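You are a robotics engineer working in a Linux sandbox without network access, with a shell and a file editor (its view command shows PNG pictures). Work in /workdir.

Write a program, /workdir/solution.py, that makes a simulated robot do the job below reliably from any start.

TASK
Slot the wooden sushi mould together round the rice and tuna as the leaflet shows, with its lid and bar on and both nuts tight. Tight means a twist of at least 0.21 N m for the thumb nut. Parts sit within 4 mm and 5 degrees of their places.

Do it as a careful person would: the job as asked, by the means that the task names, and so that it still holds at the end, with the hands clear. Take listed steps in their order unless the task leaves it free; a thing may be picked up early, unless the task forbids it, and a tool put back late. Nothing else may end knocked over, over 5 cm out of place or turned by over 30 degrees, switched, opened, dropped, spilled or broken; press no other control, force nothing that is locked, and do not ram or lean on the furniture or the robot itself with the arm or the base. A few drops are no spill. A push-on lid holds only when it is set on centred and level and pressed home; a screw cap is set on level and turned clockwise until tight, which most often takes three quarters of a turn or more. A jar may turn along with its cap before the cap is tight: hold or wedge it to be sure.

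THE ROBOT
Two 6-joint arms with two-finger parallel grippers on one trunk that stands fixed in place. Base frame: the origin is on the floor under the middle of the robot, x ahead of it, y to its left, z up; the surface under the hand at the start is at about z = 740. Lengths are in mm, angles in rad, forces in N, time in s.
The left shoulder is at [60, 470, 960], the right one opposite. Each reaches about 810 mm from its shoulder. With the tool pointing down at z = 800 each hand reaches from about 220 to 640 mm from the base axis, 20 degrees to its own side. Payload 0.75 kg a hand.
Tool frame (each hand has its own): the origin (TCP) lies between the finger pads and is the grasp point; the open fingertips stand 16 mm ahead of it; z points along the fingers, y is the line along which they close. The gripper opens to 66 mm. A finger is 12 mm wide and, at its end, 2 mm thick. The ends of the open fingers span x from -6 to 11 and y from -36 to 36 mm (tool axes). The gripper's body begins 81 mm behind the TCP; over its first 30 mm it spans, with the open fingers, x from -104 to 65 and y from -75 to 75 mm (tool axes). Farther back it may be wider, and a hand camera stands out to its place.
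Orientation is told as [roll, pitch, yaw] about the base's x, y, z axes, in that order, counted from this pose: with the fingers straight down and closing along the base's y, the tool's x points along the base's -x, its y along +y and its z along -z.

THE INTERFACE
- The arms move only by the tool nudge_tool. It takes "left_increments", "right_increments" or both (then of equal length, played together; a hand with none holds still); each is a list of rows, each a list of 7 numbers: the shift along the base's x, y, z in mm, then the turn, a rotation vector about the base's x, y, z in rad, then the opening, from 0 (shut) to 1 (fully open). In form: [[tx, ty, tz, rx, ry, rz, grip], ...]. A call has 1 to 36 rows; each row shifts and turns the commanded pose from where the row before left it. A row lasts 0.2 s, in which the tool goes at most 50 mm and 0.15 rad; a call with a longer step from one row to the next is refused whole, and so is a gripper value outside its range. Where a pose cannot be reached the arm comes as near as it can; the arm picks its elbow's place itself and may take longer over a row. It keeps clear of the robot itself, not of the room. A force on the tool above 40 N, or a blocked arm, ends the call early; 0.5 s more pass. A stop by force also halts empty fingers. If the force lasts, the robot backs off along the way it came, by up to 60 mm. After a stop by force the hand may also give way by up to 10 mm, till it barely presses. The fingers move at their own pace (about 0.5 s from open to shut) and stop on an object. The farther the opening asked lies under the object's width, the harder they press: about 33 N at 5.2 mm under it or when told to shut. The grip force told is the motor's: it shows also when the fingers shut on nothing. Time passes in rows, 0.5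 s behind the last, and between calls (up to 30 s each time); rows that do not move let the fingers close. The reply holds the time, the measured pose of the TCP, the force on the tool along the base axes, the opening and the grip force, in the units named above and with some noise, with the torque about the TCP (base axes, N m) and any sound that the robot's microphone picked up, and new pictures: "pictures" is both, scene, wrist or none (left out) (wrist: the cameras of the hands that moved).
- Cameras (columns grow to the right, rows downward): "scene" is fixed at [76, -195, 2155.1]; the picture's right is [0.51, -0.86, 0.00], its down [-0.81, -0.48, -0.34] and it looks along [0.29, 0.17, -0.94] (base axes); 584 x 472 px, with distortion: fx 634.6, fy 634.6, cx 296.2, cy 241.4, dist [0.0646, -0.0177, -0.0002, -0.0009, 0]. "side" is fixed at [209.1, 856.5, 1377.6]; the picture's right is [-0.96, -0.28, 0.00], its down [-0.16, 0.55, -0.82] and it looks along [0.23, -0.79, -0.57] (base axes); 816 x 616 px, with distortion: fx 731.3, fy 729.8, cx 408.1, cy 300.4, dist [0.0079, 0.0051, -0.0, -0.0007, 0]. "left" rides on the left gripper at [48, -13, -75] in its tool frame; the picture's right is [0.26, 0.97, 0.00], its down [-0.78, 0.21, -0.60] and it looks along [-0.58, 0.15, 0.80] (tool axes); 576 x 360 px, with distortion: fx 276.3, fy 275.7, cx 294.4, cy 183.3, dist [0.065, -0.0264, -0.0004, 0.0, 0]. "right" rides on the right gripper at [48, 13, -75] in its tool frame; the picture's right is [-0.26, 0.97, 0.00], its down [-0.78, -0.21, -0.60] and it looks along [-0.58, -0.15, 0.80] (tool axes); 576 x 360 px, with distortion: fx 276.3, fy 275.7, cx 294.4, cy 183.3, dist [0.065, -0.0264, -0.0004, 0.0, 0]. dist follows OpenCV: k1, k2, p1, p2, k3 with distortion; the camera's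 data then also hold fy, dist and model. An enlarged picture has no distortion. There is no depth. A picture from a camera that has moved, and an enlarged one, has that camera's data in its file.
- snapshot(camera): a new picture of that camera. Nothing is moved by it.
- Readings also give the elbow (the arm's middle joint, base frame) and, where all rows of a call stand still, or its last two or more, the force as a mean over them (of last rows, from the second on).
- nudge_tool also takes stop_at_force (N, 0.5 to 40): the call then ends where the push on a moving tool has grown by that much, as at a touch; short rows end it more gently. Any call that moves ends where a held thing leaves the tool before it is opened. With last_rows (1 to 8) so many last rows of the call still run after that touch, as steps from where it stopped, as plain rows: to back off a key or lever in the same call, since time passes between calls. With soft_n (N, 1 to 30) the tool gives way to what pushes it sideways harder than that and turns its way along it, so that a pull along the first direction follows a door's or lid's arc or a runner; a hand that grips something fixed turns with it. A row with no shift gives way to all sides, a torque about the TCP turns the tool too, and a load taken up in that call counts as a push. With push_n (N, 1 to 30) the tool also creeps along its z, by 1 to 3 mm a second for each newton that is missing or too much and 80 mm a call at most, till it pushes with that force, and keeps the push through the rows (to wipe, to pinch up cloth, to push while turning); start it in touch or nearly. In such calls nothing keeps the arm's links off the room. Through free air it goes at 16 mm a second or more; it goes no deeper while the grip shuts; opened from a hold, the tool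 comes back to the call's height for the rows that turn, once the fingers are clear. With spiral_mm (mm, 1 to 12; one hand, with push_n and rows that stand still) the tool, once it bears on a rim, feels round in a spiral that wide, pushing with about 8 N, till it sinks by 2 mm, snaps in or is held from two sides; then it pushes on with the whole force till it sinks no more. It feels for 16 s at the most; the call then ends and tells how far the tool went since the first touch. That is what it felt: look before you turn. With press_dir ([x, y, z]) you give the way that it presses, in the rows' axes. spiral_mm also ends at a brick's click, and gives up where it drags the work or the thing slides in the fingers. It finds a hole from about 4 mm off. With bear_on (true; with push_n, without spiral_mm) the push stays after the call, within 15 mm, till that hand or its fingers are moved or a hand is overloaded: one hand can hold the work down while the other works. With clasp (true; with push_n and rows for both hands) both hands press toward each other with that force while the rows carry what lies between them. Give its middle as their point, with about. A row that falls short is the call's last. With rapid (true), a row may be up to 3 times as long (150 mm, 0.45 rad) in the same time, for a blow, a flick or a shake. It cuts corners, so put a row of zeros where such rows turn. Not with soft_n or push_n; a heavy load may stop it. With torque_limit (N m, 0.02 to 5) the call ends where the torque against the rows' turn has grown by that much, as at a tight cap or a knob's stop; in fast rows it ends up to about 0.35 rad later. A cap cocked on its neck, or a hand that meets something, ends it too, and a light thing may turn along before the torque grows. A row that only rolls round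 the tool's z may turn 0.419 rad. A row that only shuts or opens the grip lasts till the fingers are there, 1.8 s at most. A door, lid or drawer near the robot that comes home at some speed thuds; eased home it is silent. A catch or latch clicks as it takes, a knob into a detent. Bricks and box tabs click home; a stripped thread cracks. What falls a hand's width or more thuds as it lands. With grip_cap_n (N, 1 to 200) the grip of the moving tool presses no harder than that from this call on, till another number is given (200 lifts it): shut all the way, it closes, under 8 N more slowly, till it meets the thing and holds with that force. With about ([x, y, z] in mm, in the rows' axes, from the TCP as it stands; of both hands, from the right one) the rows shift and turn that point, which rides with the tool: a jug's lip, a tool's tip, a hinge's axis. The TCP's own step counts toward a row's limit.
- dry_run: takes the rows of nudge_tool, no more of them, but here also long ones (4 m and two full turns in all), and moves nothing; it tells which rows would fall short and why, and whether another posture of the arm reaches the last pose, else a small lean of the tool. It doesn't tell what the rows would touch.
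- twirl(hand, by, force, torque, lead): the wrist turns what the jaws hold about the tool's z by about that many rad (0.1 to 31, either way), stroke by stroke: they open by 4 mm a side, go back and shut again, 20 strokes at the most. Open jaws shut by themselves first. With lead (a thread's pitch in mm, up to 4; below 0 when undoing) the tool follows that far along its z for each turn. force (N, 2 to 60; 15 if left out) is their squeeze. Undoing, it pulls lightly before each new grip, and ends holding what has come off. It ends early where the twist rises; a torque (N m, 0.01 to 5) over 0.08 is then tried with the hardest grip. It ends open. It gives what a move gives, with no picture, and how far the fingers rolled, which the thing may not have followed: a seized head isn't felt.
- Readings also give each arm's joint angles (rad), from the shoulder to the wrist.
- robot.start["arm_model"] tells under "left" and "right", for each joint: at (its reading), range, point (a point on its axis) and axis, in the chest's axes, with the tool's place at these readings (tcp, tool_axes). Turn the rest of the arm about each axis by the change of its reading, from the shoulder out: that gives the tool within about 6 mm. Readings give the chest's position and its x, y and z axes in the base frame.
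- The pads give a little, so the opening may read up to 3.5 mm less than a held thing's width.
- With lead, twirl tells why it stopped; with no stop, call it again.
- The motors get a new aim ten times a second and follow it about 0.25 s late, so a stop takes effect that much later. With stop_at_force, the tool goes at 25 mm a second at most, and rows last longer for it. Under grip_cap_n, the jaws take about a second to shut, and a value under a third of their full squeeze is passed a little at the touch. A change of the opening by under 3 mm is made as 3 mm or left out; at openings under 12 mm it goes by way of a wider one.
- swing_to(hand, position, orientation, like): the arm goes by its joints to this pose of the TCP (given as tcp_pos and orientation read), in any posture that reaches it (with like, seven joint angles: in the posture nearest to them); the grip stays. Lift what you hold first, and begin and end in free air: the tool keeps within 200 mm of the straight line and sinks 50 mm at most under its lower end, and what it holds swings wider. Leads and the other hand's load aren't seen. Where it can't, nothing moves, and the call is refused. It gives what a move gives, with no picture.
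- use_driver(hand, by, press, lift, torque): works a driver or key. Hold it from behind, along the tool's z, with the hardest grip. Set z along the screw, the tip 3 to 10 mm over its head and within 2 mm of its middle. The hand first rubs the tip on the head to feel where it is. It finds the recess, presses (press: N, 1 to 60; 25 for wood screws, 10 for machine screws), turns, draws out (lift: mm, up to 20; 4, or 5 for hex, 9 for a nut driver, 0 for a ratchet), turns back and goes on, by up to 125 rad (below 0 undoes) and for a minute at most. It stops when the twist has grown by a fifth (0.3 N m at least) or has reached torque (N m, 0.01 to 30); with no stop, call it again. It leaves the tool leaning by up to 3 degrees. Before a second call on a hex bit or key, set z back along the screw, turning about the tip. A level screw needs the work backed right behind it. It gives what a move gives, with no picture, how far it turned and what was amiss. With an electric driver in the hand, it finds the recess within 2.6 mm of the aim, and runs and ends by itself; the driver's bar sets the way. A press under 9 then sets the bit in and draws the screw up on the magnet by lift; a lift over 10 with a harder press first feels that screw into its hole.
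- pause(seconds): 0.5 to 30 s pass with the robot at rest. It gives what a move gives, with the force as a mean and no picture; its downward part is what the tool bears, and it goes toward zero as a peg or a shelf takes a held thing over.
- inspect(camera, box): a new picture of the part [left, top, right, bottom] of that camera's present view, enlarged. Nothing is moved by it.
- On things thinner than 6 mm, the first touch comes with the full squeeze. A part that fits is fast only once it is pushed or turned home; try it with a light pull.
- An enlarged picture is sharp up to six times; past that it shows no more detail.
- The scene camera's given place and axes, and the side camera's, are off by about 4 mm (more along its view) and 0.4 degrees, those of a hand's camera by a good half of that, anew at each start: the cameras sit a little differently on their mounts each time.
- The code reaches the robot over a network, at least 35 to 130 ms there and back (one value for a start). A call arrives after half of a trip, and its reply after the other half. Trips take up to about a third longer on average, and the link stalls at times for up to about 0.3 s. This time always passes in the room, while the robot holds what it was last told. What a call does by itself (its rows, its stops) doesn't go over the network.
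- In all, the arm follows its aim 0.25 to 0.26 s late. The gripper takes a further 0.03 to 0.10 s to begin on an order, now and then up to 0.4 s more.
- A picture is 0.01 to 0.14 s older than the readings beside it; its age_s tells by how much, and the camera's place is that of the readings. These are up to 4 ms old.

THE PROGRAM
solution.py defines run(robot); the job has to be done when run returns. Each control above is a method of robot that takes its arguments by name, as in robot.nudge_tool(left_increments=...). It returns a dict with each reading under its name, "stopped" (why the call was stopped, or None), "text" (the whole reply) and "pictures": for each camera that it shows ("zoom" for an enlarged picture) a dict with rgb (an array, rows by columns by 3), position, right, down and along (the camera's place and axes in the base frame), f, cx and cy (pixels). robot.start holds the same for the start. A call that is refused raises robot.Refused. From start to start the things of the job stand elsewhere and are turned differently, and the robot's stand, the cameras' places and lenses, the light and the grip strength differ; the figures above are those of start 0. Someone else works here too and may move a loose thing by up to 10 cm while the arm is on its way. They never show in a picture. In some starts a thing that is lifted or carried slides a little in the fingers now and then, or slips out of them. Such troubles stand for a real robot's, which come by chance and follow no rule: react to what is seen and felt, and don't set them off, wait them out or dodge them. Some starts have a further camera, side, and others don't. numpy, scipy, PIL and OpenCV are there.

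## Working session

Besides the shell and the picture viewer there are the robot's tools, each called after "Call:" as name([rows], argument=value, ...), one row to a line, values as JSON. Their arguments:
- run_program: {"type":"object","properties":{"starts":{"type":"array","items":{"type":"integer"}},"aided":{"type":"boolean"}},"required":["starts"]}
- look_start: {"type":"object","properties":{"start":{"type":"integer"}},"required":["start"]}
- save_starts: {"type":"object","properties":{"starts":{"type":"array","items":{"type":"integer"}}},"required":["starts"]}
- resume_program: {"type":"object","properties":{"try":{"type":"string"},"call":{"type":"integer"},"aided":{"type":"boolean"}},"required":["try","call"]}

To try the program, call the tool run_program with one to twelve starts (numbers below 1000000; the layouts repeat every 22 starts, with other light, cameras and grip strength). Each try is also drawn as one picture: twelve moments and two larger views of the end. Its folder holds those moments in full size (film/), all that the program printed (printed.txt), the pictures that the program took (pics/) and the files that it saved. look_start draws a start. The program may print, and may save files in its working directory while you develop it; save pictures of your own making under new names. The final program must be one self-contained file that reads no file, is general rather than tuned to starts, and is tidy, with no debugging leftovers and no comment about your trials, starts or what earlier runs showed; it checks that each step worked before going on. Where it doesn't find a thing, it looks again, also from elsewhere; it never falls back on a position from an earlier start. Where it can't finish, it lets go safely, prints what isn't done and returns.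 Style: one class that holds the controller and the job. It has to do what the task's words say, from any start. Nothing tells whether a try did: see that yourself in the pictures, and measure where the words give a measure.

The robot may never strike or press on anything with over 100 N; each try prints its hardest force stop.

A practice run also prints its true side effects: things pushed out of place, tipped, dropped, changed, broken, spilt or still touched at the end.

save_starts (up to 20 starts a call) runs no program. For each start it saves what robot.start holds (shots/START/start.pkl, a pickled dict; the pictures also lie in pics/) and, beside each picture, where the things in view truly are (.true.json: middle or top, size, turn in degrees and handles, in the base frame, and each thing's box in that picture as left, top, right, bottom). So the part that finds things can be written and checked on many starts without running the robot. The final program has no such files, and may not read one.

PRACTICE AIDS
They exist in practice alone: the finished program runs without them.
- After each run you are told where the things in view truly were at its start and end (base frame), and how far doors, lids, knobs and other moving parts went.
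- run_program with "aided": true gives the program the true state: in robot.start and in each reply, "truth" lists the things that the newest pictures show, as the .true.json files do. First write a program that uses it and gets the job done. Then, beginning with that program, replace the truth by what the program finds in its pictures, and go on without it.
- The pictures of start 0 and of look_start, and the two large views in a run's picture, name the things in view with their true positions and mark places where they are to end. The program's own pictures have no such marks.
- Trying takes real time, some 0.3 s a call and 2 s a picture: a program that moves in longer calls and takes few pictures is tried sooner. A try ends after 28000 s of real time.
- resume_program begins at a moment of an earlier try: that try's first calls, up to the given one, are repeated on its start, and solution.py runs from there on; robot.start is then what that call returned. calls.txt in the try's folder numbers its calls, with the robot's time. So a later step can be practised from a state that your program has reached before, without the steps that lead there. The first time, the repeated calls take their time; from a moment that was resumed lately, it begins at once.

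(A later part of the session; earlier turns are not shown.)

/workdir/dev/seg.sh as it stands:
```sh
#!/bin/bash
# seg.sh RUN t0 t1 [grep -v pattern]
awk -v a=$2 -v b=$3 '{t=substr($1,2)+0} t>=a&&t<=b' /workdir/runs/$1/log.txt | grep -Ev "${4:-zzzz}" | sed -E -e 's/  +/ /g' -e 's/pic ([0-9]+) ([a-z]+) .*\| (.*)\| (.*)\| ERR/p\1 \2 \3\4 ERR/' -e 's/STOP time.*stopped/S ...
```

Call:
run_program(starts=[6,12,13,0,3,5,7,8,10,11], aided=true)

```text
start 6: the program ran to its end; ended at 454 s after 180 calls; force stops 0; side effects: press bar is still touched; press nut0 is still touched; picture: runs/023_start6/film.png
truly, at the start (base frame, mm): mould base middle [396.0, 139.0, 815.0], turned -154.0 degrees; rice bar middle [336.0, 437.0, 760.0], turned -6.0 degrees; tuna slice middle [659.0, 385.0, 752.0], turned -94.0 degrees; tuna slice middle [390.0, 308.0, 754.0], turned 16.0 degrees; long wall middle [398.0, -173.0, 774.0], turned -89.0 degrees; long wall middle [453.0, -172.0, 774.0], turned -89.0 degrees; end wall middle [512.0, -125.0, 774.0], turned -89.0 degrees; end wall middle [567.0, -124.0, 774.0], turned -89.0 degrees; mould lid middle [511.0, 473.0, 765.0], turned -121.0 degrees; clamp bar middle [631.0, 100.0, 756.0], turned 90.0 degrees; thumb nut middle [583.0, -249.0, 757.0], turned -109.0 degrees; thumb nut middle [658.0, -142.0, 757.0], turned 1.0 degrees; black cutting board middle [507.0, 109.0, 748.0], turned -89.0 degrees
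truly, at the end (base frame, mm): mould base middle [278.0, -20.0, 806.0], turned -87.0 degrees; rice bar middle [336.0, 436.0, 760.0], turned -6.0 degrees; tuna slice middle [659.0, 385.0, 752.0], turned -93.0 degrees; tuna slice middle [390.0, 308.0, 754.0], turned 16.0 degrees; long wall middle [398.0, -173.0, 774.0], turned -89.0 degrees; long wall middle [453.0, -172.0, 774.0], turned -89.0 degrees; end wall middle [512.0, -126.0, 774.0], turned -89.0 degrees; end wall middle [567.0, -125.0, 774.0], turned -89.0 degrees; mould lid middle [510.0, 472.0, 765.0], turned -121.0 degrees; clamp bar middle [277.0, -20.0, 843.0], turned 93.0 degrees; thumb nut middle [284.0, -146.0, 864.0], turned -110.0 degrees; thumb nut middle [658.0, -143.0, 757.0], turned 1.0 degrees; black cutting board middle [507.0, 109.0, 748.0], turned -89.0 degrees; sushi mould leaflet middle [780.0, 120.0, 873.0], turned -90.0 degrees
t
    raise RuntimeError('nut done')
RuntimeError: nut done

start 12: the program ran to its end; ended at 738 s after 191 calls; force stops 0; side effects: none; picture: runs/023_start12/film.png
truly, at the start (base frame, mm): mould base middle [369.0, 53.0, 815.0], turned -5.0 degrees; rice bar middle [352.0, 425.0, 760.0], turned 32.0 degrees; tuna slice middle [406.0, 276.0, 754.0], turned 94.0 degrees; tuna slice middle [556.0, 486.0, 752.0], turned 126.0 degrees; long wall middle [392.0, -210.0, 774.0], turned -90.0 degrees; long wall middle [447.0, -210.0, 774.0], turned -90.0 degrees; end wall middle [507.0, -165.0, 774.0], turned -90.0 degrees; end wall middle [562.0, -165.0, 774.0], turned -90.0 degrees; mould lid middle [571.0, 334.0, 765.0], turned 103.0 degrees; clamp bar middle [567.0, 70.0, 756.0], turned -90.0 degrees; thumb nut middle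 [543.0, -358.0, 748.0], turned 133.0 degrees; thumb nut middle [650.0, -166.0, 757.0], turned -88.0 degrees; black cutting board middle [507.0, 70.0, 748.0], turned -90.0 degrees
truly, at the end (base frame, mm): mould base middle [276.0, -40.0, 806.0], turned 90.0 degrees; rice bar middle [351.0, 425.0, 760.0], turned 32.0 degrees; tuna slice middle [406.0, 276.0, 754.0], turned 94.0 degrees; tuna slice middle [556.0, 486.0, 752.0], turned 126.0 degrees; long wall middle [392.0, -210.0, 774.0], turned -90.0 degrees; long wall middle [447.0, -210.0, 774.0], turned -90.0 degrees; end wall middle [507.0, -165.0, 774.0], turned -90.0 degrees; end wall middle [562.0, -165.0, 774.0], turned -90.0 degrees; mould lid middle [571.0, 334.0, 765.0], turned 103.0 degrees; clamp bar middle [276.0, -41.0, 843.0], turned -90.0 degrees; thumb nut middle [275.0, -166.0, 858.0], turned -106.0 degrees; thumb nut middle [650.0, -166.0, 757.0], turned -87.0 degrees; black cutting board middle [507.0, 70.0, 748.0], turned -90.0 degrees; sushi mould leaflet middle [780.0, 70.0, 873.0], turned -90.0 degrees
t
    raise RuntimeError('nut done')
RuntimeError: nut done

start 13: the program ran to its end; ended at 616 s after 218 calls; force stops 0; side effects: none; picture: runs/023_start13/film.png
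truly, at the start (base frame, mm): mould base middle [435.0, 14.0, 815.0], turned -90.0 degrees; rice bar middle [350.0, 334.0, 760.0], turned 14.0 degrees; tuna slice middle [527.0, 217.0, 754.0], turned 15.0 degrees; tuna slice middle [405.0, 232.0, 754.0], turned 156.0 degrees; long wall middle [392.0, -260.0, 774.0], turned -90.0 degrees; long wall middle [447.0, -260.0, 774.0], turned -90.0 degrees; end wall middle [507.0, -215.0, 774.0], turned -90.0 degrees; end wall middle [562.0, -215.0, 774.0], turned -90.0 degrees; mould lid middle [634.0, 315.0, 765.0], turned 176.0 degrees; clamp bar middle [567.0, 20.0, 756.0], turned -90.0 degrees; thumb nut middle [646.0, -319.0, 757.0], turned 10.0 degrees; thumb nut middle [622.0, -369.0, 757.0], turned 176.0 degrees; black cutting board middle [507.0, 20.0, 748.0], turned -90.0 degrees
truly, at the end (base frame, mm): mould base middle [278.0, -26.0, 806.0], turned -90.0 degrees; rice bar middle [349.0, 334.0, 760.0], turned 14.0 degrees; tuna slice middle [527.0, 217.0, 754.0], turned 15.0 degrees; tuna slice middle [405.0, 232.0, 754.0], turned 156.0 degrees; long wall middle [392.0, -260.0, 774.0], turned -90.0 degrees; long wall middle [447.0, -260.0, 774.0], turned -90.0 degrees; end wall middle [507.0, -215.0, 774.0], turned -90.0 degrees; end wall middle [562.0, -215.0, 774.0], turned -90.0 degrees; mould lid middle [634.0, 315.0, 765.0], turned 176.0 degrees; clamp bar middle [278.0, -27.0, 843.0], turned -90.0 degrees; thumb nut middle [277.0, -152.0, 858.0], turned -98.0 degrees; thumb nut middle [622.0, -369.0, 757.0], turned 176.0 degrees; black cutting board middle [507.0, 20.0, 748.0], turned -90.0 degrees; sushi mould leaflet middle [780.0, 20.0, 873.0], turned -90.0 degrees
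t
    raise RuntimeError('nut done')
RuntimeError: nut done

start 0: the program ran to its end; ended at 664 s after 443 calls; force stops 1, the hardest at 40 N; side effects: press end0 is still touched; press long1 is still touched; picture: runs/023_start0/film.png
truly, at the start (base frame, mm): mould base middle [374.0, 71.0, 815.0], turned 156.0 degrees; rice bar middle [353.0, 347.0, 760.0], turned 48.0 degrees; tuna slice middle [500.0, 376.0, 754.0], turned -93.0 degrees; tuna slice middle [494.0, 268.0, 754.0], turned -93.0 degrees; long wall middle [369.0, -232.0, 774.0], turned -93.0 degrees; long wall middle [424.0, -235.0, 774.0], turned -93.0 degrees; end wall middle [486.0, -193.0, 774.0], turned -93.0 degrees; end wall middle [541.0, -195.0, 774.0], turned -93.0 degrees; mould lid middle [634.0, 404.0, 765.0], turned -41.0 degrees; clamp bar middle [558.0, 39.0, 756.0], turned -93.0 degrees; thumb nut middle [604.0, -266.0, 757.0], turned -157.0 degrees; thumb nut middle [588.0, -348.0, 757.0], turned -64.0 degrees; black cutting board middle [498.0, 42.0, 748.0], turned -93.0 degrees
truly, at the end (base frame, mm): mould base middle [268.0, -15.0, 806.0], turned 88.0 degrees; rice bar middle [270.0, -9.0, 780.0], turned 88.0 degrees; tuna slice middle [268.0, -44.0, 797.0], turned 88.0 degrees; tuna slice middle [270.0, 33.0, 797.0], turned 88.0 degrees; long wall middle [237.0, -13.0, 787.0], turned 88.0 degrees; long wall middle [426.0, -28.0, 774.0], turned -92.0 degrees; end wall middle [386.0, -96.0, 790.0], turned 178.0 degrees; end wall middle [541.0, -196.0, 774.0], turned -93.0 degrees; mould lid middle [634.0, 404.0, 765.0], turned -41.0 degrees; clamp bar middle [558.0, 39.0, 756.0], turned -93.0 degrees; thumb nut middle [604.0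, -266.0, 757.0], turned -157.0 degrees; thumb nut middle [588.0, -348.0, 757.0], turned -64.0 degrees; black cutting board middle [498.0, 42.0, 748.0], turned -93.0 degrees; sushi mould leaflet middle [780.0, 70.0, 873.0], turned -90.0 degrees
main.Setback: the end wall has met something over its place

start 3: the program ran to its end; ended at 920 s after 591 calls; force stops 0; side effects: press end0 is still touched; press long0 is still touched; picture: runs/023_start3/film.png
truly, at the start (base frame, mm): mould base middle [349.0, 108.0, 814.0], turned -139.0 degrees; rice bar middle [344.0, 448.0, 759.0], turned 60.0 degrees; tuna slice middle [423.0, 313.0, 754.0], turned 99.0 degrees; tuna slice middle [492.0, 346.0, 754.0], turned -90.0 degrees; long wall middle [392.0, -160.0, 774.0], turned -90.0 degrees; long wall middle [447.0, -160.0, 774.0], turned -90.0 degrees; end wall middle [507.0, -115.0, 774.0], turned -90.0 degrees; end wall middle [562.0, -115.0, 774.0], turned -90.0 degrees; mould lid middle [590.0, 466.0, 765.0], turned -108.0 degrees; clamp bar middle [567.0, 120.0, 756.0], turned -90.0 degrees; thumb nut middle [535.0, -216.0, 757.0], turned 58.0 degrees; thumb nut middle [640.0, -315.0, 748.0], turned 12.0 degrees; black cutting board middle [507.0, 120.0, 748.0], turned -90.0 degrees
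truly, at the end (base frame, mm): mould base middle [275.0, -26.0, 806.0], turned -90.0 degrees; rice bar middle [277.0, -26.0, 780.0], turned 90.0 degrees; tuna slice middle [277.0, 13.0, 797.0], turned 90.0 degrees; tuna slice middle [277.0, -66.0, 797.0], turned 90.0 degrees; long wall middle [553.0, -241.0, 774.0], turned 132.0 degrees; long wall middle [306.0, -26.0, 785.0], turned 90.0 degrees; end wall middle [595.0, -229.0, 791.0], turned -135.0 degrees; end wall middle [562.0, -115.0, 774.0], turned -90.0 degrees; mould lid middle [590.0, 466.0, 765.0], turned -107.0 degrees; clamp bar middle [567.0, 120.0, 756.0], turned -90.0 degrees; thumb nut middle [551.0, -202.0, 757.0], turned 59.0 degrees; thumb nut middle [650.0, -309.0, 748.0], turned 16.0 degrees; black cutting board middle [507.0, 120.0, 748.0], turned -90.0 degrees; sushi mould leaflet middle [770.0, 76.0, 873.0], turned -90.0 degrees
 does not go in')
main.Setback: the end wall does not go in

start 5: the program ran to its end; ended at 848 s after 537 calls; force stops 0; side effects: none; picture: runs/023_start5/film.png
truly, at the start (base frame, mm): mould base middle [398.0, 27.0, 815.0], turned -93.0 degrees; rice bar middle [348.0, 354.0, 761.0], turned 137.0 degrees; tuna slice middle [488.0, 412.0, 754.0], turned -24.0 degrees; tuna slice middle [486.0, 235.0, 754.0], turned 29.0 degrees; long wall middle [372.0, -257.0, 774.0], turned -91.0 degrees; long wall middle [427.0, -258.0, 774.0], turned -91.0 degrees; end wall middle [488.0, -214.0, 774.0], turned -91.0 degrees; end wall middle [543.0, -215.0, 774.0], turned -91.0 degrees; mould lid middle [643.0, 298.0, 765.0], turned -21.0 degrees; clamp bar middle [552.0, 20.0, 756.0], turned -91.0 degrees; thumb nut middle [588.0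, -249.0, 757.0], turned 87.0 degrees; thumb nut middle [511.0, -318.0, 757.0], turned 163.0 degrees; black cutting board middle [492.0, 21.0, 748.0], turned -91.0 degrees
truly, at the end (base frame, mm): mould base middle [261.0, -21.0, 806.0], turned -90.0 degrees; rice bar middle [291.0, -7.0, 779.0], turned -96.0 degrees; tuna slice middle [300.0, -49.0, 797.0], turned 75.0 degrees; tuna slice middle [297.0, 33.0, 796.0], turned 85.0 degrees; long wall middle [371.0, -44.0, 808.0], turned 26.0 degrees; long wall middle [388.0, -85.0, 783.0], turned 31.0 degrees; end wall middle [308.0, -107.0, 816.0], turned 107.0 degrees; end wall middle [462.0, -49.0, 815.0], turned 143.0 degrees; mould lid middle [642.0, 298.0, 765.0], turned -21.0 degrees; clamp bar middle [551.0, 19.0, 756.0], turned -91.0 degrees; thumb nut middle [588.0, -249.0, 757.0], turned 87.0 degrees; thumb nut middle [511.0, -318.0, 757.0], turned 163.0 degrees; black cutting board middle [491.0, 20.0, 748.0], turned -91.0 degrees; sushi mould leaflet middle [783.0, 9.0, 873.0], turned -90.0 degrees
ts way')
main.Setback: the right arm was stopped on its way

start 7: the program ran to its end; ended at 675 s after 413 calls; force stops 0; side effects: press end0 is still touched; press long1 is still touched; picture: runs/023_start7/film.png
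truly, at the start (base frame, mm): mould base middle [452.0, 20.0, 815.0], turned -90.0 degrees; rice bar middle [362.0, 347.0, 761.0], turned -50.0 degrees; tuna slice middle [499.0, 392.0, 754.0], turned 162.0 degrees; tuna slice middle [460.0, 220.0, 754.0], turned 1.0 degrees; long wall middle [392.0, -260.0, 774.0], turned -90.0 degrees; long wall middle [447.0, -260.0, 774.0], turned -90.0 degrees; end wall middle [507.0, -215.0, 774.0], turned -90.0 degrees; end wall middle [562.0, -215.0, 774.0], turned -90.0 degrees; mould lid middle [608.0, 273.0, 765.0], turned -112.0 degrees; clamp bar middle [567.0, 20.0, 756.0], turned -90.0 degrees; thumb nut middle [578.0, -313.0, 757.0], turned -77.0 degrees; thumb nut middle [585.0, -423.0, 748.0], turned 110.0 degrees; black cutting board middle [507.0, 20.0, 748.0], turned -90.0 degrees
truly, at the end (base frame, mm): mould base middle [279.0, -19.0, 806.0], turned -89.0 degrees; rice bar middle [278.0, -17.0, 780.0], turned -89.0 degrees; tuna slice middle [277.0, -57.0, 797.0], turned 91.0 degrees; tuna slice middle [276.0, 21.0, 797.0], turned 90.0 degrees; long wall middle [247.0, -17.0, 789.0], turned 90.0 degrees; long wall middle [477.0, -50.0, 774.0], turned -106.0 degrees; end wall middle [423.0, -110.0, 795.0], turned 157.0 degrees; end wall middle [562.0, -215.0, 774.0], turned -90.0 degrees; mould lid middle [608.0, 273.0, 765.0], turned -112.0 degrees; clamp bar middle [567.0, 20.0, 756.0], turned -90.0 degrees; thumb nut middle [578.0, -313.0, 757.0], turned -77.0 degrees; thumb nut middle [585.0, -423.0, 748.0], turned 110.0 degrees; black cutting board middle [507.0, 20.0, 748.0], turned -90.0 degrees; sushi mould leaflet middle [779.0, 92.0, 873.0], turned -91.0 degrees
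main.Setback: the end wall has met something over its place

start 8: the program ran to its end; ended at 1134 s after 695 calls; force stops 0; side effects: none; picture: runs/023_start8/film.png
truly, at the start (base frame, mm): mould base middle [419.0, 37.0, 815.0], turned 105.0 degrees; rice bar middle [432.0, 462.0, 752.0], turned 169.0 degrees; tuna slice middle [570.0, 251.0, 754.0], turned 7.0 degrees; tuna slice middle [473.0, 293.0, 754.0], turned 86.0 degrees; long wall middle [392.0, -260.0, 774.0], turned -90.0 degrees; long wall middle [447.0, -260.0, 774.0], turned -90.0 degrees; end wall middle [507.0, -215.0, 774.0], turned -90.0 degrees; end wall middle [562.0, -215.0, 774.0], turned -90.0 degrees; mould lid middle [579.0, 374.0, 765.0], turned 89.0 degrees; clamp bar middle [567.0, 20.0, 756.0], turned -90.0 degrees; thumb nut middle [627.0, -291.0, 757.0], turned -18.0 degrees; thumb nut middle [519.0, -418.0, 748.0], turned -67.0 degrees; black cutting board middle [507.0, 20.0, 748.0], turned -90.0 degrees
truly, at the end (base frame, mm): mould base middle [280.0, -25.0, 806.0], turned 91.0 degrees; rice bar middle [279.0, -24.0, 780.0], turned 92.0 degrees; tuna slice middle [280.0, -65.0, 797.0], turned -88.0 degrees; tuna slice middle [278.0, 13.0, 797.0], turned 92.0 degrees; long wall middle [249.0, -27.0, 787.0], turned 91.0 degrees; long wall middle [282.0, -29.0, 828.0], turned 84.0 degrees; end wall middle [242.0, -111.0, 833.0], turned 174.0 degrees; end wall middle [417.0, -60.0, 774.0], turned -111.0 degrees; mould lid middle [579.0, 374.0, 765.0], turned 89.0 degrees; clamp bar middle [567.0, 20.0, 756.0], turned -90.0 degrees; thumb nut middle [627.0, -291.0, 757.0], turned -18.0 degrees; thumb nut middle [519.0, -418.0, 748.0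], turned -67.0 degrees
ies
    raise RuntimeError('gave up')
RuntimeError: gave up

start 10: the program ran to its end; ended at 924 s after 608 calls; force stops 1, the hardest at 44 N; side effects: press end0 is still touched; press long0 is still touched; picture: runs/023_start10/film.png
truly, at the start (base frame, mm): mould base middle [359.0, 142.0, 815.0], turned -4.0 degrees; rice bar middle [478.0, 531.0, 759.0], turned -44.0 degrees; tuna slice middle [665.0, 392.0, 754.0], turned -55.0 degrees; tuna slice middle [346.0, 296.0, 753.0], turned -38.0 degrees; long wall middle [384.0, -164.0, 774.0], turned -91.0 degrees; long wall middle [439.0, -165.0, 774.0], turned -91.0 degrees; end wall middle [500.0, -122.0, 774.0], turned -91.0 degrees; end wall middle [555.0, -123.0, 774.0], turned -91.0 degrees; mould lid middle [585.0, 392.0, 765.0], turned -91.0 degrees; clamp bar middle [565.0, 112.0, 756.0], turned -91.0 degrees; thumb nut middle [605.0, -146.0, 757.0], turned 27.0 degrees; thumb nut middle [625.0, -199.0, 757.0], turned -157.0 degrees; black cutting board middle [505.0, 113.0, 748.0], turned -91.0 degrees; sushi mould leaflet middle [780.0, 120.0, 873.0], turned -90.0 degrees
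truly, at the end (base frame, mm): mould base middle [252.0, -14.0, 806.0], turned 99.0 degrees; rice bar middle [247.0, -11.0, 780.0], turned -81.0 degrees; tuna slice middle [250.0, -48.0, 797.0], turned -81.0 degrees; tuna slice middle [238.0, 27.0, 797.0], turned 99.0 degrees; long wall middle [242.0, 155.0, 864.0], turned 91.0 degrees; long wall middle [282.0, -9.0, 786.0], turned 98.0 degrees; end wall middle [275.0, 68.0, 860.0], turned -179.0 degrees; end wall middle [263.0, -98.0, 793.0], turned -172.0 degrees; mould lid middle [585.0, 392.0, 765.0], turned -91.0 degrees; clamp bar middle [565.0, 112.0, 756.0], turned -91.0 degrees; thumb nut middle [605.0, -146.0, 757.0], turned 27.0 degrees; thumb nut middle [625.0, -199.0, 757.0], turned -157.0 degrees; black cutting board middle [505.0, 113.0, 748.0], turned -91.0 degrees; sushi mould leaflet middle [780.0, 120.0, 873.0], turned -90.0 degrees
n')
main.Setback: there is no room to put the end wall down

start 11: the program ran to its end; ended at 822 s after 524 calls; force stops 1, the hardest at 40 N; side effects: press end1 is still touched; picture: runs/023_start11/film.png
truly, at the start (base frame, mm): mould base middle [361.0, 35.0, 815.0], turned 5.0 degrees; rice bar middle [367.0, 385.0, 761.0], turned 46.0 degrees; tuna slice middle [500.0, 435.0, 754.0], turned -173.0 degrees; tuna slice middle [503.0, 331.0, 754.0], turned 75.0 degrees; long wall middle [392.0, -210.0, 774.0], turned -90.0 degrees; long wall middle [447.0, -210.0, 774.0], turned -90.0 degrees; end wall middle [507.0, -165.0, 774.0], turned -90.0 degrees; end wall middle [562.0, -165.0, 774.0], turned -90.0 degrees; mould lid middle [640.0, 321.0, 765.0], turned -90.0 degrees; clamp bar middle [567.0, 70.0, 756.0], turned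 -90.0 degrees; thumb nut middle [582.0, -323.0, 757.0], turned -104.0 degrees; thumb nut middle [520.0, -358.0, 748.0], turned -39.0 degrees; black cutting board middle [507.0, 70.0, 748.0], turned -90.0 degrees
truly, at the end (base frame, mm): mould base middle [280.0, -27.0, 806.0], turned 90.0 degrees; rice bar middle [349.0, -45.0, 772.0], turned -100.0 degrees; tuna slice middle [386.0, -100.0, 754.0], turned 74.0 degrees; tuna slice middle [412.0, -9.0, 754.0], turned 65.0 degrees; long wall middle [280.0, -46.0, 774.0], turned 72.0 degrees; long wall middle [524.0, -244.0, 826.0], turned 11.0 degrees; end wall middle [439.0, -262.0, 793.0], turned -174.0 degrees; end wall middle [569.0, -259.0, 899.0], turned -175.0 degrees; mould lid middle [640.0, 321.0, 765.0], turned -90.0 degrees; clamp bar middle [567.0, 70.0, 756.0], turned -90.0 degrees; thumb nut middle [582.0, -323.0, 757.0], turned -104.0 degrees; thumb nut middle [520.0, -358.0, 748.0], turned -39.0 degrees; black cutting board middle [507.0, 70.0, 748.0], turned -90.0 degrees; sushi mould leaflet middle [780.0, 70.0, 873.0], turned -90.0 degrees
ts way')
main.Setback: the right arm was stopped on its way
```

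```bash
cd /workdir; for s in 6 12; do echo == $s; grep -E "TWIRL|TRUE|align|lower|RELEASED" runs/023_start$s/log.txt | sed -E 's/  +/ /g; s/left_tcp.*(right_gripper_force|chest axes)//' | cut -c1-520 | tail -n 24 | head -n 17; done
```

```text
== 6
[248] align 0 [0.7 0.6 1.4] [1.8 1.5 0.9]
[252] align 1 [0.1 0.1 0.5] [0.8 1.5 0.6]
[255] align 2 [0.3 0.2 0.3] [1.2 1.6 0.8]
[259] align 3 [0.1 0.4 0.4] [1.2 1.1 0.2]
[263] align 4 [0.5 0.4 0.9] [0.1 0.9 0.9]
[265] lower 20 0 lag 0.2 [0.6 0. 0.2] [0.6 0. 0.3] [0.3, 1.7, 2.7]
[267] lower 14 0 lag -0.0 [ 0.3 0.5 -0. ] [0.3 0.5 0.1] [0.6, 2.1, 3.2]
[267] TRUE [(array([ 4., -126., 65.]), 92.0, 1), (array([ 383., -121., -49.]), 1.0, 0)] hand [-128. -0.7 142.2]
[312] TWIRL {'left_mean force': [-0.06, 0.0, -0.08], 'right_mean force': [1.3, 1.72, 4.34], 'fingers rolled': 3.142, 'strokes': 2} 4.7] / right_orientation: [-0.043, 0.009, 0.443] / right_contact_force: [1.9, 3.0, 4.3] / right_mean force: [1.3, 1.72, 4.34] / right_moment: [-0.07, 0.0, -0.13] / right_finger_gap: 34.7 / right_gripper_force: 13.7 / right_joint angles: [0.977, 0.314, 0.0, 1.831, -0.038, 1.028, 0.553] / right_elbow: [144.0, -346.1, 1227.2] / chest position: [0.0, -0.1, 959.8] / chest axes: [[1.0, 0.0, 0
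[312] TRUE [(array([ 3., -126., 59.]), -87.0, 0), (array([ 383., -121., -49.]), 1.0, 0)] hand [-126.7 -5.2 127. ]
[315] TWIRL {'left_mean force': [-0.14, 0.01, 0.03], 'right_mean force': [1.27, 1.71, 4.54], 'fingers rolled': 0.0, 'strokes': 0} t_orientation: [-0.047, 0.009, 0.445] / right_contact_force: [1.2, 1.3, 2.8] / right_mean force: [1.27, 1.71, 4.54] / right_moment: [-0.09, -0.12, -0.05] / right_finger_gap: 33.7 / right_gripper_force: 12.8 / right_joint angles: [0.977, 0.314, 0.0, 1.831, -0.042, 1.03, 0.555] / right_elbow: [143.0, -345.9, 1227.1] / chest position: [0.0, -0.1, 959.8] / chest axes: [[1.0, 0.0, 0.0], [0.0,
[315] TRUE [(array([ 4., -126., 59.]), -85.0, 0), (array([ 383., -121., -49.]), 1.0, 0)] hand [-126.9 -4.8 127.2]
[403] TWIRL {'left_mean force': [0.07, 0.01, 0.01], 'right_mean force': [3.92, 5.85, 0.24], 'fingers rolled': 2.985, 'strokes': 5} / right_tcp_pos: [286.5, -149.2, 867.8] / right_orientation: [-0.005, -0.04, -1.461] / right_contact_force: [3.7, 5.3, -0.2] / right_mean force: [3.92, 5.85, 0.24] / right_moment: [-0.15, 0.12, 0.04] / right_finger_gap: 65.9 / right_gripper_force: 0.0 / right_joint angles: [0.967, 0.304, 0.0, 1.834, -0.024, 1.037, 2.44] / right_elbow: [143.1, -349.1, 1229.0] / chest position: [0.0, -0.1
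[403] TRUE [(array([ 5., -126., 59.]), 100.0, 0), (array([ 381., -122., -49.]), 1.0, 0)] hand [-130.1 -5.2 130.2]
[444] TWIRL {'left_mean force': [0.13, -0.11, -0.04], 'right_mean force': [-0.27, -0.49, 3.9], 'fingers rolled': 3.892, 'strokes': 3} ion: [-0.019, -0.035, -1.154] / right_contact_force: [0.3, -0.2, 5.2] / right_mean force: [-0.27, -0.49, 3.9] / right_moment: [-0.11, 0.11, -0.16] / right_finger_gap: 30.2 / right_gripper_force: 13.4 / right_joint angles: [0.967, 0.325, 0.0, 1.815, -0.021, 1.038, 2.131] / right_elbow: [146.0, -345.1, 1224.9] / chest position: [-0.1, -0.2, 959.8] / chest axes: [[1.0, 0.0, 0.0001], [0.
[444] TRUE [(array([ 6., -126., 58.]), -111.0, 0), (array([ 380., -123., -49.]), 1.0, 0)] hand [-125.8 -7.9 127.1]
[446] TWIRL {'left_mean force': [-0.02, -0.12, 0.06], 'right_mean force': [-2.1, -3.03, 2.45], 'fingers rolled': 0.0, 'strokes': 0} .021, -0.035, -1.162] / right_contact_force: [-1.4, -1.9, 3.2] / right_mean force: [-2.1, -3.03, 2.45] / right_moment: [-0.1, 0.04, -0.15] / right_finger_gap: 30.0 / right_gripper_force: 14.4 / right_joint angles: [0.967, 0.325, 0.0, 1.815, -0.021, 1.038, 2.14] / right_elbow: [146.0, -345.1, 1224.9] / chest position: [-0.1, -0.2, 959.8] / chest axes: [[1.0, 0.0, 0.0001], [0.0, 1.0, 0.0
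== 12
[263] align 0 [0.2 0.8 1. ] [1. 0.5 1. ]
[270] align 2 [0.4 0.6 0.5] [0.2 1.2 0.8]
[277] align 4 [0.8 0.4 0.1] [0.6 1.7 0.6]
[281] align 5 [0.3 0.1 0.9] [0.7 1.3 0.9]
[284] align 6 [0.5 0.5 0.7] [0.2 0.8 1.1]
[286] lower 20 0 lag -0.0 [ 0.2 0.4 -0. ] [0.3 0.5 0.1] [0.7, 0.7, 3.9]
[287] lower 14 0 lag 0.9 [-0.1 0.1 0.9] [0.2 0.2 1. ] [1.2, 1.1, 3.0]
[287] TRUE [(array([ 2., -126., 66.]), 91.0, 3), (array([ 371., -135., -49.]), -87.0, 0)] hand [-128.3 -0.8 144.6]
[325] TWIRL {'left_mean force': [-0.42, 0.27, 0.14], 'right_mean force': [2.32, 3.92, -0.1], 'fingers rolled': 6.301, 'strokes': 3} ] / right_tcp_pos: [283.8, -167.0, 876.5] / right_orientation: [-0.005, 0.035, -1.496] / right_contact_force: [1.7, 3.7, -0.2] / right_mean force: [2.32, 3.92, -0.1] / right_moment: [0.06, 0.01, 0.0] / right_finger_gap: 65.5 / right_gripper_force: 0.0 / right_joint angles: [0.922, 0.213, 0.0, 1.939, 0.033, 0.967, 2.398] / right_elbow: [134.0, -372.9, 1241.2] / chest position: [-0.0, 0.
[325] TRUE [(array([ 2., -126., 59.]), 91.0, 0), (array([ 371., -135., -49.]), -87.0, 0)] hand [-132.7 -2.3 138.6]
[354] TWIRL {'fingers rolled': 0.803, 'strokes': 3} -167.4, 875.8] / right_orientation: [-0.017, 0.03, -1.647] / right_contact_force: [-1.6, -1.1, 2.7] / right_moment: [0.11, -0.22, 0.06] / right_finger_gap: 29.5 / right_gripper_force: 12.6 / right_joint angles: [0.923, 0.211, 0.0, 1.943, 0.038, 0.972, 2.548] / right_elbow: [132.9, -373.1, 1241.0] / chest position: [-0.1, -0.1, 959.9] / chest axes: [[1.0, 0.0, 0.0001], [0.0, 1.0, 0.0001], [-0.0001, -0.0001, 1.0]] / fingers rolled: 0.803 / strokes: 3 / stopped: the 
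[354] TRUE [(array([ 1., -126., 58.]), 46.0, 0), (array([ 371., -135., -49.]), -87.0, 0)] hand [-133.1 0.7 137.9]
[428] TWIRL {'left_mean force': [0.04, 0.03, -0.32], 'right_mean force': [0.54, 0.88, 0.17], 'fingers rolled': 2.74, 'strokes': 5} -0.023, 0.972] / right_contact_force: [0.3, 0.9, 0.0] / right_mean force: [0.54, 0.88, 0.17] / right_moment: [-0.07, 0.05, -0.03] / right_finger_gap: 66.0 / right_gripper_force: 0.1 / right_joint angles: [0.929, 0.248, 0.0, 1.909, 0.035, 0.963, -0.066] / right_elbow: [138.7, -365.1, 1235.9] / chest position: [-0.0, 0.0, 959.9] / chest axes: [[1.0, 0.0, 0.0], [0.0, 1.0, 0.0], [0.0, 0.0, 
[428] TRUE [(array([ 2., -126., 58.]), -152.0, 0), (array([ 371., -133., -49.]), -87.0, 0)] hand [-123.8 -4.4 132.8]
[461] TWIRL {'fingers rolled': 2.845, 'strokes': 5} cp_pos: [281.6, -164.0, 869.9] / right_orientation: [-0.036, 0.025, -2.138] / right_contact_force: [1.0, 1.3, 0.8] / right_moment: [-0.08, -0.13, 0.21] / right_finger_gap: 29.5 / right_gripper_force: 12.3 / right_joint angles: [0.923, 0.229, 0.0, 1.943, 0.047, 0.949, 3.033] / right_elbow: [136.1, -370.1, 1239.0] / chest position: [-0.0, 0.0, 959.9] / chest axes: [[1.0, 0.0, 0.0], [0.0, 1.0, 0.0], [0.0, 0.0, 1.0]] / fingers rolled: 2.845 / strokes: 5 / stopped: the
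[461] TRUE [(array([ 1., -126., 57.]), 55.0, 0), (array([ 370., -133., -49.]), -87.0, 0)] hand [-129.7 0.1 132. ]
[522] TWIRL {'left_mean force': [0.05, -0.18, 0.11], 'right_mean force': [1.94, 2.58, 0.67], 'fingers rolled': 8.395, 'strokes': 6} / right_tcp_pos: [283.0, -162.8, 872.0] / right_orientation: [-0.033, 0.024, -1.874] / right_contact_force: [2.3, 2.3, -0.1] / right_mean force: [1.94, 2.58, 0.67] / right_moment: [-0.11, 0.14, -0.01] / right_finger_gap: 65.8 / right_gripper_force: 0.1 / right_joint angles: [0.922, 0.234, 0.0, 1.925, 0.047, 0.97, 2.768] / right_elbow: [137.1, -369.1, 1238.1] / chest position: [-0.0, 0.
```

```bash
cd /workdir; for s in 6 12 13; do echo == $s; grep -E "TWIRL|TRUE" runs/023_start$s/log.txt | sed -E 's/  +/ /g; s/TWIRL.*fingers rolled:/TW/; s/, \(array.*hand/ hand/; s/array//' | cut -c1-260 ; done; grep -n twirl runs/023_start6/calls.txt | head -3
```

```text
== 6
[267] TRUE [(([ 4., -126., 65.]), 92.0, 1) hand [-128. -0.7 142.2]
[312] TW 3.142 / strokes: 2 / stopped: the grip shut on nothing [1.9, 3.0, 4.3]
[312] TRUE [(([ 3., -126., 59.]), -87.0, 0) hand [-126.7 -5.2 127. ]
[315] TW 0.0 / strokes: 0 / stopped: the jaws are shut, and hold nothing [1.2, 1.3, 2.8]
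[315] TRUE [(([ 4., -126., 59.]), -85.0, 0) hand [-126.9 -4.8 127.2]
[403] TW 2.985 / strokes: 5 [3.7, 5.3, -0.2]
[403] TRUE [(([ 5., -126., 59.]), 100.0, 0) hand [-130.1 -5.2 130.2]
[444] TW 3.892 / strokes: 3 / stopped: the grip shut on nothing [0.3, -0.2, 5.2]
[444] TRUE [(([ 6., -126., 58.]), -111.0, 0) hand [-125.8 -7.9 127.1]
[446] TW 0.0 / strokes: 0 / stopped: the jaws are shut, and hold nothing [-1.4, -1.9, 3.2]
[446] TRUE [(([ 6., -126., 58.]), -110.0, 0) hand [-125.9 -7.9 127.1]
[449] TW 0.0 / strokes: 0 / stopped: the jaws are shut, and hold nothing [-1.9, -2.3, 1.0]
[449] TRUE [(([ 6., -126., 58.]), -110.0, 0) hand [-126.1 -7.9 127.1]
[451] TW 0.0 / strokes: 0 / stopped: the jaws are shut, and hold nothing [-1.5, -3.2, 2.5]
[451] TRUE [(([ 6., -126., 58.]), -110.0, 0) hand [-126.2 -7.9 127.1]
[453] TW 0.0 / strokes: 0 / stopped: the jaws are shut, and hold nothing [-1.5, -2.6, 0.4]
[453] TRUE [(([ 6., -126., 58.]), -110.0, 0) hand [-126.2 -7.8 127.1]
== 12
[287] TRUE [(([ 2., -126., 66.]), 91.0, 3) hand [-128.3 -0.8 144.6]
[325] TW 6.301 / strokes: 3 [1.7, 3.7, -0.2]
[325] TRUE [(([ 2., -126., 59.]), 91.0, 0) hand [-132.7 -2.3 138.6]
[354] TW 0.803 / strokes: 3 / stopped: the arm has no room for the strokes [-1.6, -1.1, 2.7]
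[354] TRUE [(([ 1., -126., 58.]), 46.0, 0) hand [-133.1 0.7 137.9]
[428] TW 2.74 / strokes: 5 / stopped: it turns too hard, or the strokes slip, at about 0.18 N m [0.3, 0.9, 0.0]
[428] TRUE [(([ 2., -126., 58.]), -152.0, 0) hand [-123.8 -4.4 132.8]
[461] TW 2.845 / strokes: 5 / stopped: the arm has no room for the strokes [1.0, 1.3, 0.8]
[461] TRUE [(([ 1., -126., 57.]), 55.0, 0) hand [-129.7 0.1 132. ]
[522] TW 8.395 / strokes: 6 [2.3, 2.3, -0.1]
[522] TRUE [(([ 1., -126., 56.]), -66.0, 0) hand [-128.5 -1.3 134.1]
[586] TW 7.173 / strokes: 7 [1.6, 2.2, 0.8]
[586] TRUE [(([ 1., -126., 54.]), -113.0, 0) hand [-128.9 -1.3 131.9]
[654] TW 12.758 / strokes: 5 [0.9, -0.1, 0.0]
[654] TRUE [(([ 1., -126., 52.]), -102.0, 0) hand [-126.8 -2.4 131.2]
[738] TW 4.52 / strokes: 4 / stopped: the grip shut on nothing [-2.4, -2.2, 0.8]
[738] TRUE [(([ -1., -126., 52.]), -106.0, 0) hand [-138.9 -22.1 142.9]
== 13
[320] TRUE [(([ 1., -126., 64.]), 96.0, 1) hand [-125.4 -0.9 142.3]
[358] TW 6.301 / strokes: 6 [0.0, 0.5, 0.0]
[358] TRUE [(([ 0., -126., 58.]), 68.0, 0) hand [-127.2 -1. 137.9]
[387] TW 6.301 / strokes: 3 [-1.8, -2.0, 0.3]
[387] TRUE [(([ 0., -126., 57.]), 74.0, 0) hand [-129.7 -0.1 136.7]
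[458] TW 9.599 / strokes: 6 [2.6, 3.2, 0.2]
[458] TRUE [(([ 0., -126., 55.]), -114.0, 0) hand [-132.4 -0.1 136.5]
[527] TW 12.584 / strokes: 6 [1.2, 3.0, 0.3]
[527] TRUE [(([ 0., -126., 53.]), -111.0, 0) hand [-129. 0.6 132.5]
[565] TW 6.58 / strokes: 4 / stopped: the twist at the wrist rose to the torque asked for [-1.3, -2.4, -1.3]
[565] TRUE [(([ 0., -126., 52.]), -97.0, 0) hand [-130.3 -0.9 130.5]
[580] TW 0.436 / strokes: 2 / stopped: the twist at the wrist rose to the torque asked for [0.9, 1.2, 0.1]
[580] TRUE [(([ -1., -126., 52.]), -98.0, 0) hand [-128.7 0.6 130.5]
[602] TW 0.07 / strokes: 2 / stopped: the twist at the wrist rose to the torque asked for [-1.3, -2.1, 0.3]
[602] TRUE [(([ -1., -126., 52.]), -98.0, 0) hand [-131.3 0.7 131.7]
[616] TW 0.401 / strokes: 2 / stopped: the twist at the wrist rose to the torque asked for [-0.4, -1.6, -0.9]
[616] TRUE [(([ -1., -126., 52.]), -98.0, 0) hand [-130.6 1.4 131.8]
157:157 312.5 s twirl
160:160 314.8 s twirl
163:163 402.9 s twirl
```

```bash
cd /workdir; for s in 0 3 7; do echo == $s; grep -nE "PLAN (long|end)|RELEASED|SETBACK|STOP|SOUND|SHIFTED| down " runs/023_start$s/log.txt | sed -E 's/  +/ /g; s/STOP time.*stopped/STOP/' | cut -c1-150 | head -n 22; done
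```

```text
== 0
101:[188] down True [2.9 1.5 1.4]
104:[193] RELEASED rice True [-2.4 -0.9 0.1 0.1 0.1 0.1]
128:[231] down True [0.8 0.3 0.9]
131:[236] RELEASED tuna True [ 0.7 0. 0.2 -0.1 0.7 0.2]
155:[275] down True [0.5 2.3 0.5]
158:[280] RELEASED tuna True [ 1.1 -2.6 0.1 -0.6 -0.6 0.2]
160:[280] PLAN long wall right cost 0.0 direct [ 3.8 0. 54.7] pitch 0.0 roll 0
200:[354] down False [6.6 1.3 8. ]
215:[369] down False [6.9 1.5 8.1]
218:[375] RELEASED long wall True [ 6.5 -0.5 4.1 -0.8 -2. -0.6]
220:[375] PLAN long wall right cost 0.0 direct [ 3.8 0. 54.7] pitch 0.0 roll 0
250:[424] down True [0.5 0.4 4.9]
253:[429] RELEASED long wall True [-0.7 0. 2.6 -0.2 0.3 0. ]
255:[429] PLAN end wall right cost 0.5 direct [17.3 0. 49.6] pitch 0.3 roll 0
281:[473] SHIFTED right end wall [ 1. 0. 0.2 -0. -0.1 0.6]
294:[485] SHIFTED right end wall [ 0.9 -0. 0.4 -0. 0.4 0.4]
311:[500] SHIFTED right end wall [ 0.8 -0.1 0.4 -0. 0.6 0.5]
326:[512] SHIFTED right end wall [-0.7 -0.5 7.4 -0. -0.3 0.1]
330:[512] down False [ 7.8 2.3 31.2]
331:[519] SHIFTED right end wall [ 0.6 -0.9 0.5 -1.4 0.8 0.7]
352:[538] SHIFTED right end wall [ 0.7 -0. 0.2 -0. 0.4 0.3]
370:[550] down False [ 4.6 2.3 32.5]
== 3
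105:[193] down True [0.3 0.2 0.8]
108:[199] RELEASED rice True [ 0.1 -0.2 0.9 0.2 -0.2 -0. ]
136:[236] down True [0.2 0.7 0.9]
139:[241] RELEASED tuna True [-0.2 -0.5 0.1 -0.4 0.9 0.3]
154:[280] SHIFTED left tuna [-0.2 -0.1 -3.4 -0.1 -0.3 0.2]
168:[290] SHIFTED left tuna [ 0.4 0. 2.1 0. -0.4 0.3]
172:[290] down True [0.6 0.2 0.8]
174:[295] SHIFTED left tuna [-1.8 -0.2 -0.5 -0.1 0.3 1.2]
176:[295] RELEASED tuna True [-0.3 -0.1 -0.4 -1. -1.4 0.3]
178:[295] PLAN long wall right cost 0.0 direct [ 3.8 0. 54.7] pitch 0.0 roll 0
241:[398] down True [0.4 0.9 4.6]
244:[404] RELEASED long wall True [-1.2 0.3 1.8 -0. 1. -0.1]
246:[404] PLAN long wall right cost 0.0 direct [ 3.8 0. 54.7] pitch 0.0 roll 0
253:[429] STOP time: 428.6 / left_tcp_pos: [409.2, 180.6, 990.0] / left_orientation: [0.0, -0.508, -2.262] / left_contact_force: [-0.4, -0.3, -0.4] / 
254:[429] SETBACK the long wall is not in the fingers
260:[451] PLAN long wall right cost 0.0 direct [ 3.8 0. 54.7] pitch 0.0 roll 0
272:[489] SHIFTED right long wall [ 0.2 0.3 1.2 0.2 -0.3 -0.3]
288:[509] SHIFTED right long wall [ 0.3 -1.2 -0.2 -1.2 -0.3 -0.1]
317:[544] SHIFTED right long wall [ 0.9 -1.2 -0. -1.1 -0.9 0. ]
323:[546] SHIFTED right long wall [ 0. -1.6 -1.2 -1.6 -0. 0. ]
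327:[546] down True [1.6 0.8 7.1]
330:[551] RELEASED long wall True [-2.5 -0.1 4.2 0.3 2.1 0.1]
== 7
86:[180] SHIFTED left rice [-1. -0. -3.9 -0. 1.2 0.1]
106:[193] down True [0.1 1.3 1.1]
109:[200] RELEASED rice True [-0.7 1.2 1.1 -0.1 0.2 -0.3]
137:[237] down True [0. 0.9 0.9]
140:[244] RELEASED tuna True [ 0.8 -0.7 -0.2 -0.8 0. 0. ]
170:[285] down True [2.5 2. 0.5]
173:[292] RELEASED tuna True [-2.6 -2.3 -0.1 -0.5 -0.1 -0.5]
175:[292] PLAN long wall right cost 0.0 direct [ 3.8 0. 54.7] pitch 0.0 roll 0
183:[323] STOP time: 322.8 / left_tcp_pos: [413.8, 195.6, 990.0] / left_orientation: [-0.152, -0.527, -2.164] / left_contact_force: [2.9, -1.8, 1.9] /
184:[323] SETBACK the long wall is not in the fingers
190:[349] PLAN long wall right cost 0.0 direct [ 3.8 0. 54.7] pitch 0.0 roll 0
215:[416] SHIFTED right long wall [-1.4 0.2 -1.6 0.1 -0.5 0.2]
227:[422] down False [3.3 1.8 5.9]
230:[427] RELEASED long wall True [ 2.7 -0.1 3.1 -0.4 -1.3 -0.3]
232:[427] PLAN long wall right cost 0.0 direct [ 3.8 0. 54.7] pitch 0.0 roll 0
252:[471] SHIFTED right long wall [-2.2 0.3 -5.3 0.1 -0.7 0.2]
271:[486] down True [0.4 0.8 2.4]
274:[492] RELEASED long wall True [-0.3 -0. 1.8 -0.5 0.2 -0.1]
276:[492] PLAN end wall right cost 0.5 direct [17.3 0. 49.6] pitch 0.3 roll 0
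303:[542] SHIFTED right end wall [-1.1 0.7 9.3 0.7 4.9 -0. ]
307:[542] down True [ 2.1 8.2 27.5]
312:[553] SHIFTED right end wall [ 0.6 -0.5 0.8 -0.6 0. 0.7]
```

```bash
cd /workdir; bash dev/seg.sh 023_start0 178 193 zzz 150; echo; bash dev/seg.sh 023_start0 335 376 zzz 150; echo;  bash dev/seg.sh 023_start0 415 430 zzz 150; grep -h STOP runs/023_start3/log.txt | head -1 | cut -c1-50; grep -c . runs/023_start3/calls.txt
```

```text
[184] p30 left ric85/98 ric86/98  ERR[ 0.2 -0.9 1.4] yaw -0.2 tilt 0.4/2
[184] p31 right ric73/49 ric74/49  ERR[ 0.3 -0.7 1.3] yaw -0.2 tilt 0.4/2
[184] hold 44.6 [ -3. 0.2 -23.9 0.1 -0.3 -0.1]
[184] align 2 [1. 1.1 0.9] [0.8 0.4 1. ]
[185] lower 0 0 lag 2.0 [-0.4 -0.4 2. ] [0.5 0.5 2.3] [-1.4, 1.7, -1.7]
[186] lower 0 4 lag 2.1 [-2.2 -1.4 2.1] [2.4 1.7 3.2] [-1.1, 2.5, 1.4]
[188] lower 0 8 lag -0.6 [-2.7 -1.7 -0.6] [3. 2. 1.9] [-3.0, 6.7, 8.6]
[188] p32 left ric67/97 ric82/97  ERR[ 0.2 -0.9 -0.6] yaw -0.4 tilt 1.0/0
[188] p33 right ric65/51 ric62/51  ERR[ 0.2 -0.8 -0.4] yaw -0.4 tilt 0.9/0
[188] hold 44.6 [ -2.9 0.2 -23.8 0.3 -0.2 -0.1]
[188] down True [2.9 1.5 1.4]
[193] p34 right ric69/64 ric72/64  ERR[-0. -0.8 -0. ] yaw -0.1 tilt 0.6/0
[193] p35 left ric84/90 ric75/90  ERR[-0.2 -0.5 0.1] yaw -0.2 tilt 0.3/0
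[193] RELEASED rice True [-2.4 -0.9 0.1 0.1 0.1 0.1]
[193] MARK seat0 call 112
[193] PLAN tuna left cost 0.0 direct [ 3.8 0. 18.2] pitch 0.0 roll 0

[335] p72 right lon65/72 lon69/72  ERR[-0.1 -0.8 -0.6] yaw 0.5 tilt 0.3/0
[335] p73 left lon63/102 lon65/102  ERR[-0.2 -0.9 -0.5] yaw 0.5 tilt 0.3/0
[335] hold 10.8 [ -3.3 -0.1 -55.3 0.3 0.1 -0.1]
[335] align 1 [0.3 0.7 0.2] [1. 1.2 0.7]
[340] p74 right lon69/73 lon67/73  ERR[-0.1 -0.9 0.2] yaw -0.0 tilt 0.3/0
[340] p75 left lon67/99 lon67/99  ERR[-0.2 -0.8 0.5] yaw -0.1 tilt 0.3/0
[340] hold 10.8 [ -3.2 -0.1 -55.2 0.3 0.1 -0.1]
[340] align 2 [0.2 0.7 0.5] [1.1 1.3 0.8]
[349] p76 right lon65/73 lon66/73  ERR[-0.2 -0.6 0.4] yaw 0.0 tilt 0.2/0
[349] p77 left lon64/105 lon62/105  ERR[0. 0.2 0.1] yaw -0.0 tilt 0.2/0
[349] hold 10.8 [ -3.3 -0.1 -55.3 0.3 0.1 -0.1]
[349] align 4 [0.6 1.4 0.6] [1.1 0.6 0.3]
[351] lower 8 0 lag 3.9 [1.7 0.5 3.9] [1.9 0.7 4.9] [-1.6, -3.0, 0.7]
[352] lower 4 0 lag 7.7 [ 4.2 -0.3 7.7] [4.7 0.7 9.8] [0.0, -1.1, 3.1]
[353] lower 4 4 lag 4.7 [ 4.7 -0.8 4.7] [5.2 1.2 6.8] [0.1, -0.9, 3.1]
[354] lower 4 8 lag 2.5 [ 5.3 -0.9 2.5] [5.9 1. 4.9] [-1.3, -1.2, 7.0]
[354] p78 right lon65/76 lon69/76  ERR[ 0.6 -0.7 0.1] yaw 0.8 tilt 1.1/1
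[354] p79 left lon64/105 lon61/105  ERR[ 0.5 -0.6 0.5] yaw 0.7 tilt 0.7/1
[354] hold 10.8 [ -2.9 -0.1 -55. 0.2 -0.3 -0.3]
[354] down False [6.6 1.3 8. ]
[361] p80 right lon61/80 lon67/80  ERR[ 0. -0.9 0.3] yaw -0.2 tilt 0.1/1
[361] p81 left lon65/97 lon59/97  ERR[-0. -0.8 0.5] yaw -0.2 tilt 0.4/1
[361] hold 10.8 [ -2.9 -0.1 -55. 0.2 -0. -0.3]
[361] align 0 [0.1 0.5 0.8] [1.2 0.4 1.3]
[366] p82 right lon62/83 lon68/83  ERR[-0.4 -0.6 -0. ] yaw -0.1 tilt 0.4/1
[366] p83 left lon65/96 lon58/96  ERR[-0.5 -0.5 0.1] yaw -0.2 tilt 0.2/1
[366] hold 10.8 [ -2.9 -0.2 -54.9 0.3 0.2 -0.3]
[366] align 1 [0.9 0.2 1.4] [0.4 0.7 1.2]
[367] lower 4 0 lag 3.2 [ 2.8 -0.7 3.2] [3.1 0.8 4.4] [0.0, -1.1, 3.7]
[368] lower 4 4 lag 2.8 [ 4.2 -0.6 2.8] [4.7 0.9 4.9] [0.1, 2.2, 2.9]
[369] lower 4 8 lag 2.1 [ 5.7 -0.7 2.1] [6.4 1.2 4.8] [-0.3, -0.5, 6.9]
[369] p84 right lon66/84 lon70/84  ERR[-0.9 -0.3 0.2] yaw 0.6 tilt 1.3/1
[369] p85 left lon60/100 lon59/100  ERR[-0.9 -0.4 -0.2] yaw 0.3 tilt 1.1/1
[369] hold 10.8 [ -2.9 -0.2 -55.4 0.2 -0. -0.5]
[369] down False [6.9 1.5 8.1]
[375] p86 left lon64/109 lon60/109  ERR[ 1.3 -0. 1.3] yaw -0.1 tilt 2.1/2
[375] p87 right lon71/107 lon64/107  ERR[ 0.4 -1.1 0.1] yaw 0.1 tilt 2.1/2
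[375] RELEASED long wall True [ 6.5 -0.5 4.1 -0.8 -2. -0.6]
[375] MARK seat3 call 230
[375] PLAN long wall right cost 0.0 direct [ 3.8 0. 54.7] pitch 0.0 roll 0
[376] travel right [ 423.8 -238.8 893.5] room 26 rise 0

[418] p97 right lon65/75 lon68/75  ERR[-0.5 -0.6 -0.7] yaw -0.1 tilt 0.4/1
[418] p98 left lon65/146 lon65/146  ERR[-0.5 -0.9 -0.9] yaw -0.1 tilt 0.4/1
[418] hold 10.8 [ -3.4 -0. -54.6 0.1 0.5 -0. ]
[418] align 2 [0.3 0.8 0.6] [0.3 1.1 1. ]
[423] p99 right lon65/76 lon68/76  ERR[-0.4 -1. -0.9] yaw -0.2 tilt 0.2/0
[423] p100 left lon63/148 lon66/148  ERR[-0.4 -1.2 -0.1] yaw -0.2 tilt 0.2/0
[423] hold 10.8 [ -3.2 -0. -54.7 0.1 0.5 -0. ]
[423] align 3 [0.9 0.5 0.4] [0.1 0.6 0.4]
[424] lower 5 0 lag 0.3 [-0.5 -0.4 0.3] [0.6 0.5 0.4] [0.4, 0.8, 1.9]
[424] p101 right lon65/75 lon69/75  ERR[-0.2 -1. -1.1] yaw -0.2 tilt 0.2/0
[424] p102 left lon67/144 lon65/144  ERR[-0.3 -0.7 -1.1] yaw -0.2 tilt 0.1/0
[424] hold 10.8 [ -3.4 0. -54.7 0. 0.4 -0. ]
[424] down True [0.5 0.4 4.9]
[429] p103 left lon65/160 lon64/160  ERR[ 0.1 -0.9 -0.2] yaw -0.2 tilt 0.1/0
[429] p104 right lon71/108 lon64/108  ERR[ 0.1 -0.7 -0.3] yaw -0.3 tilt 0.3/0
[429] RELEASED long wall True [-0.7 0. 2.6 -0.2 0.3 0. ]
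[429] MARK seat4 call 266
[429] PLAN end wall right cost 0.5 direct [17.3 0. 49.6] pitch 0.3 roll 0
[429] STOP time: 428.6 / left_tcp_pos: [409.2, 180
591
```

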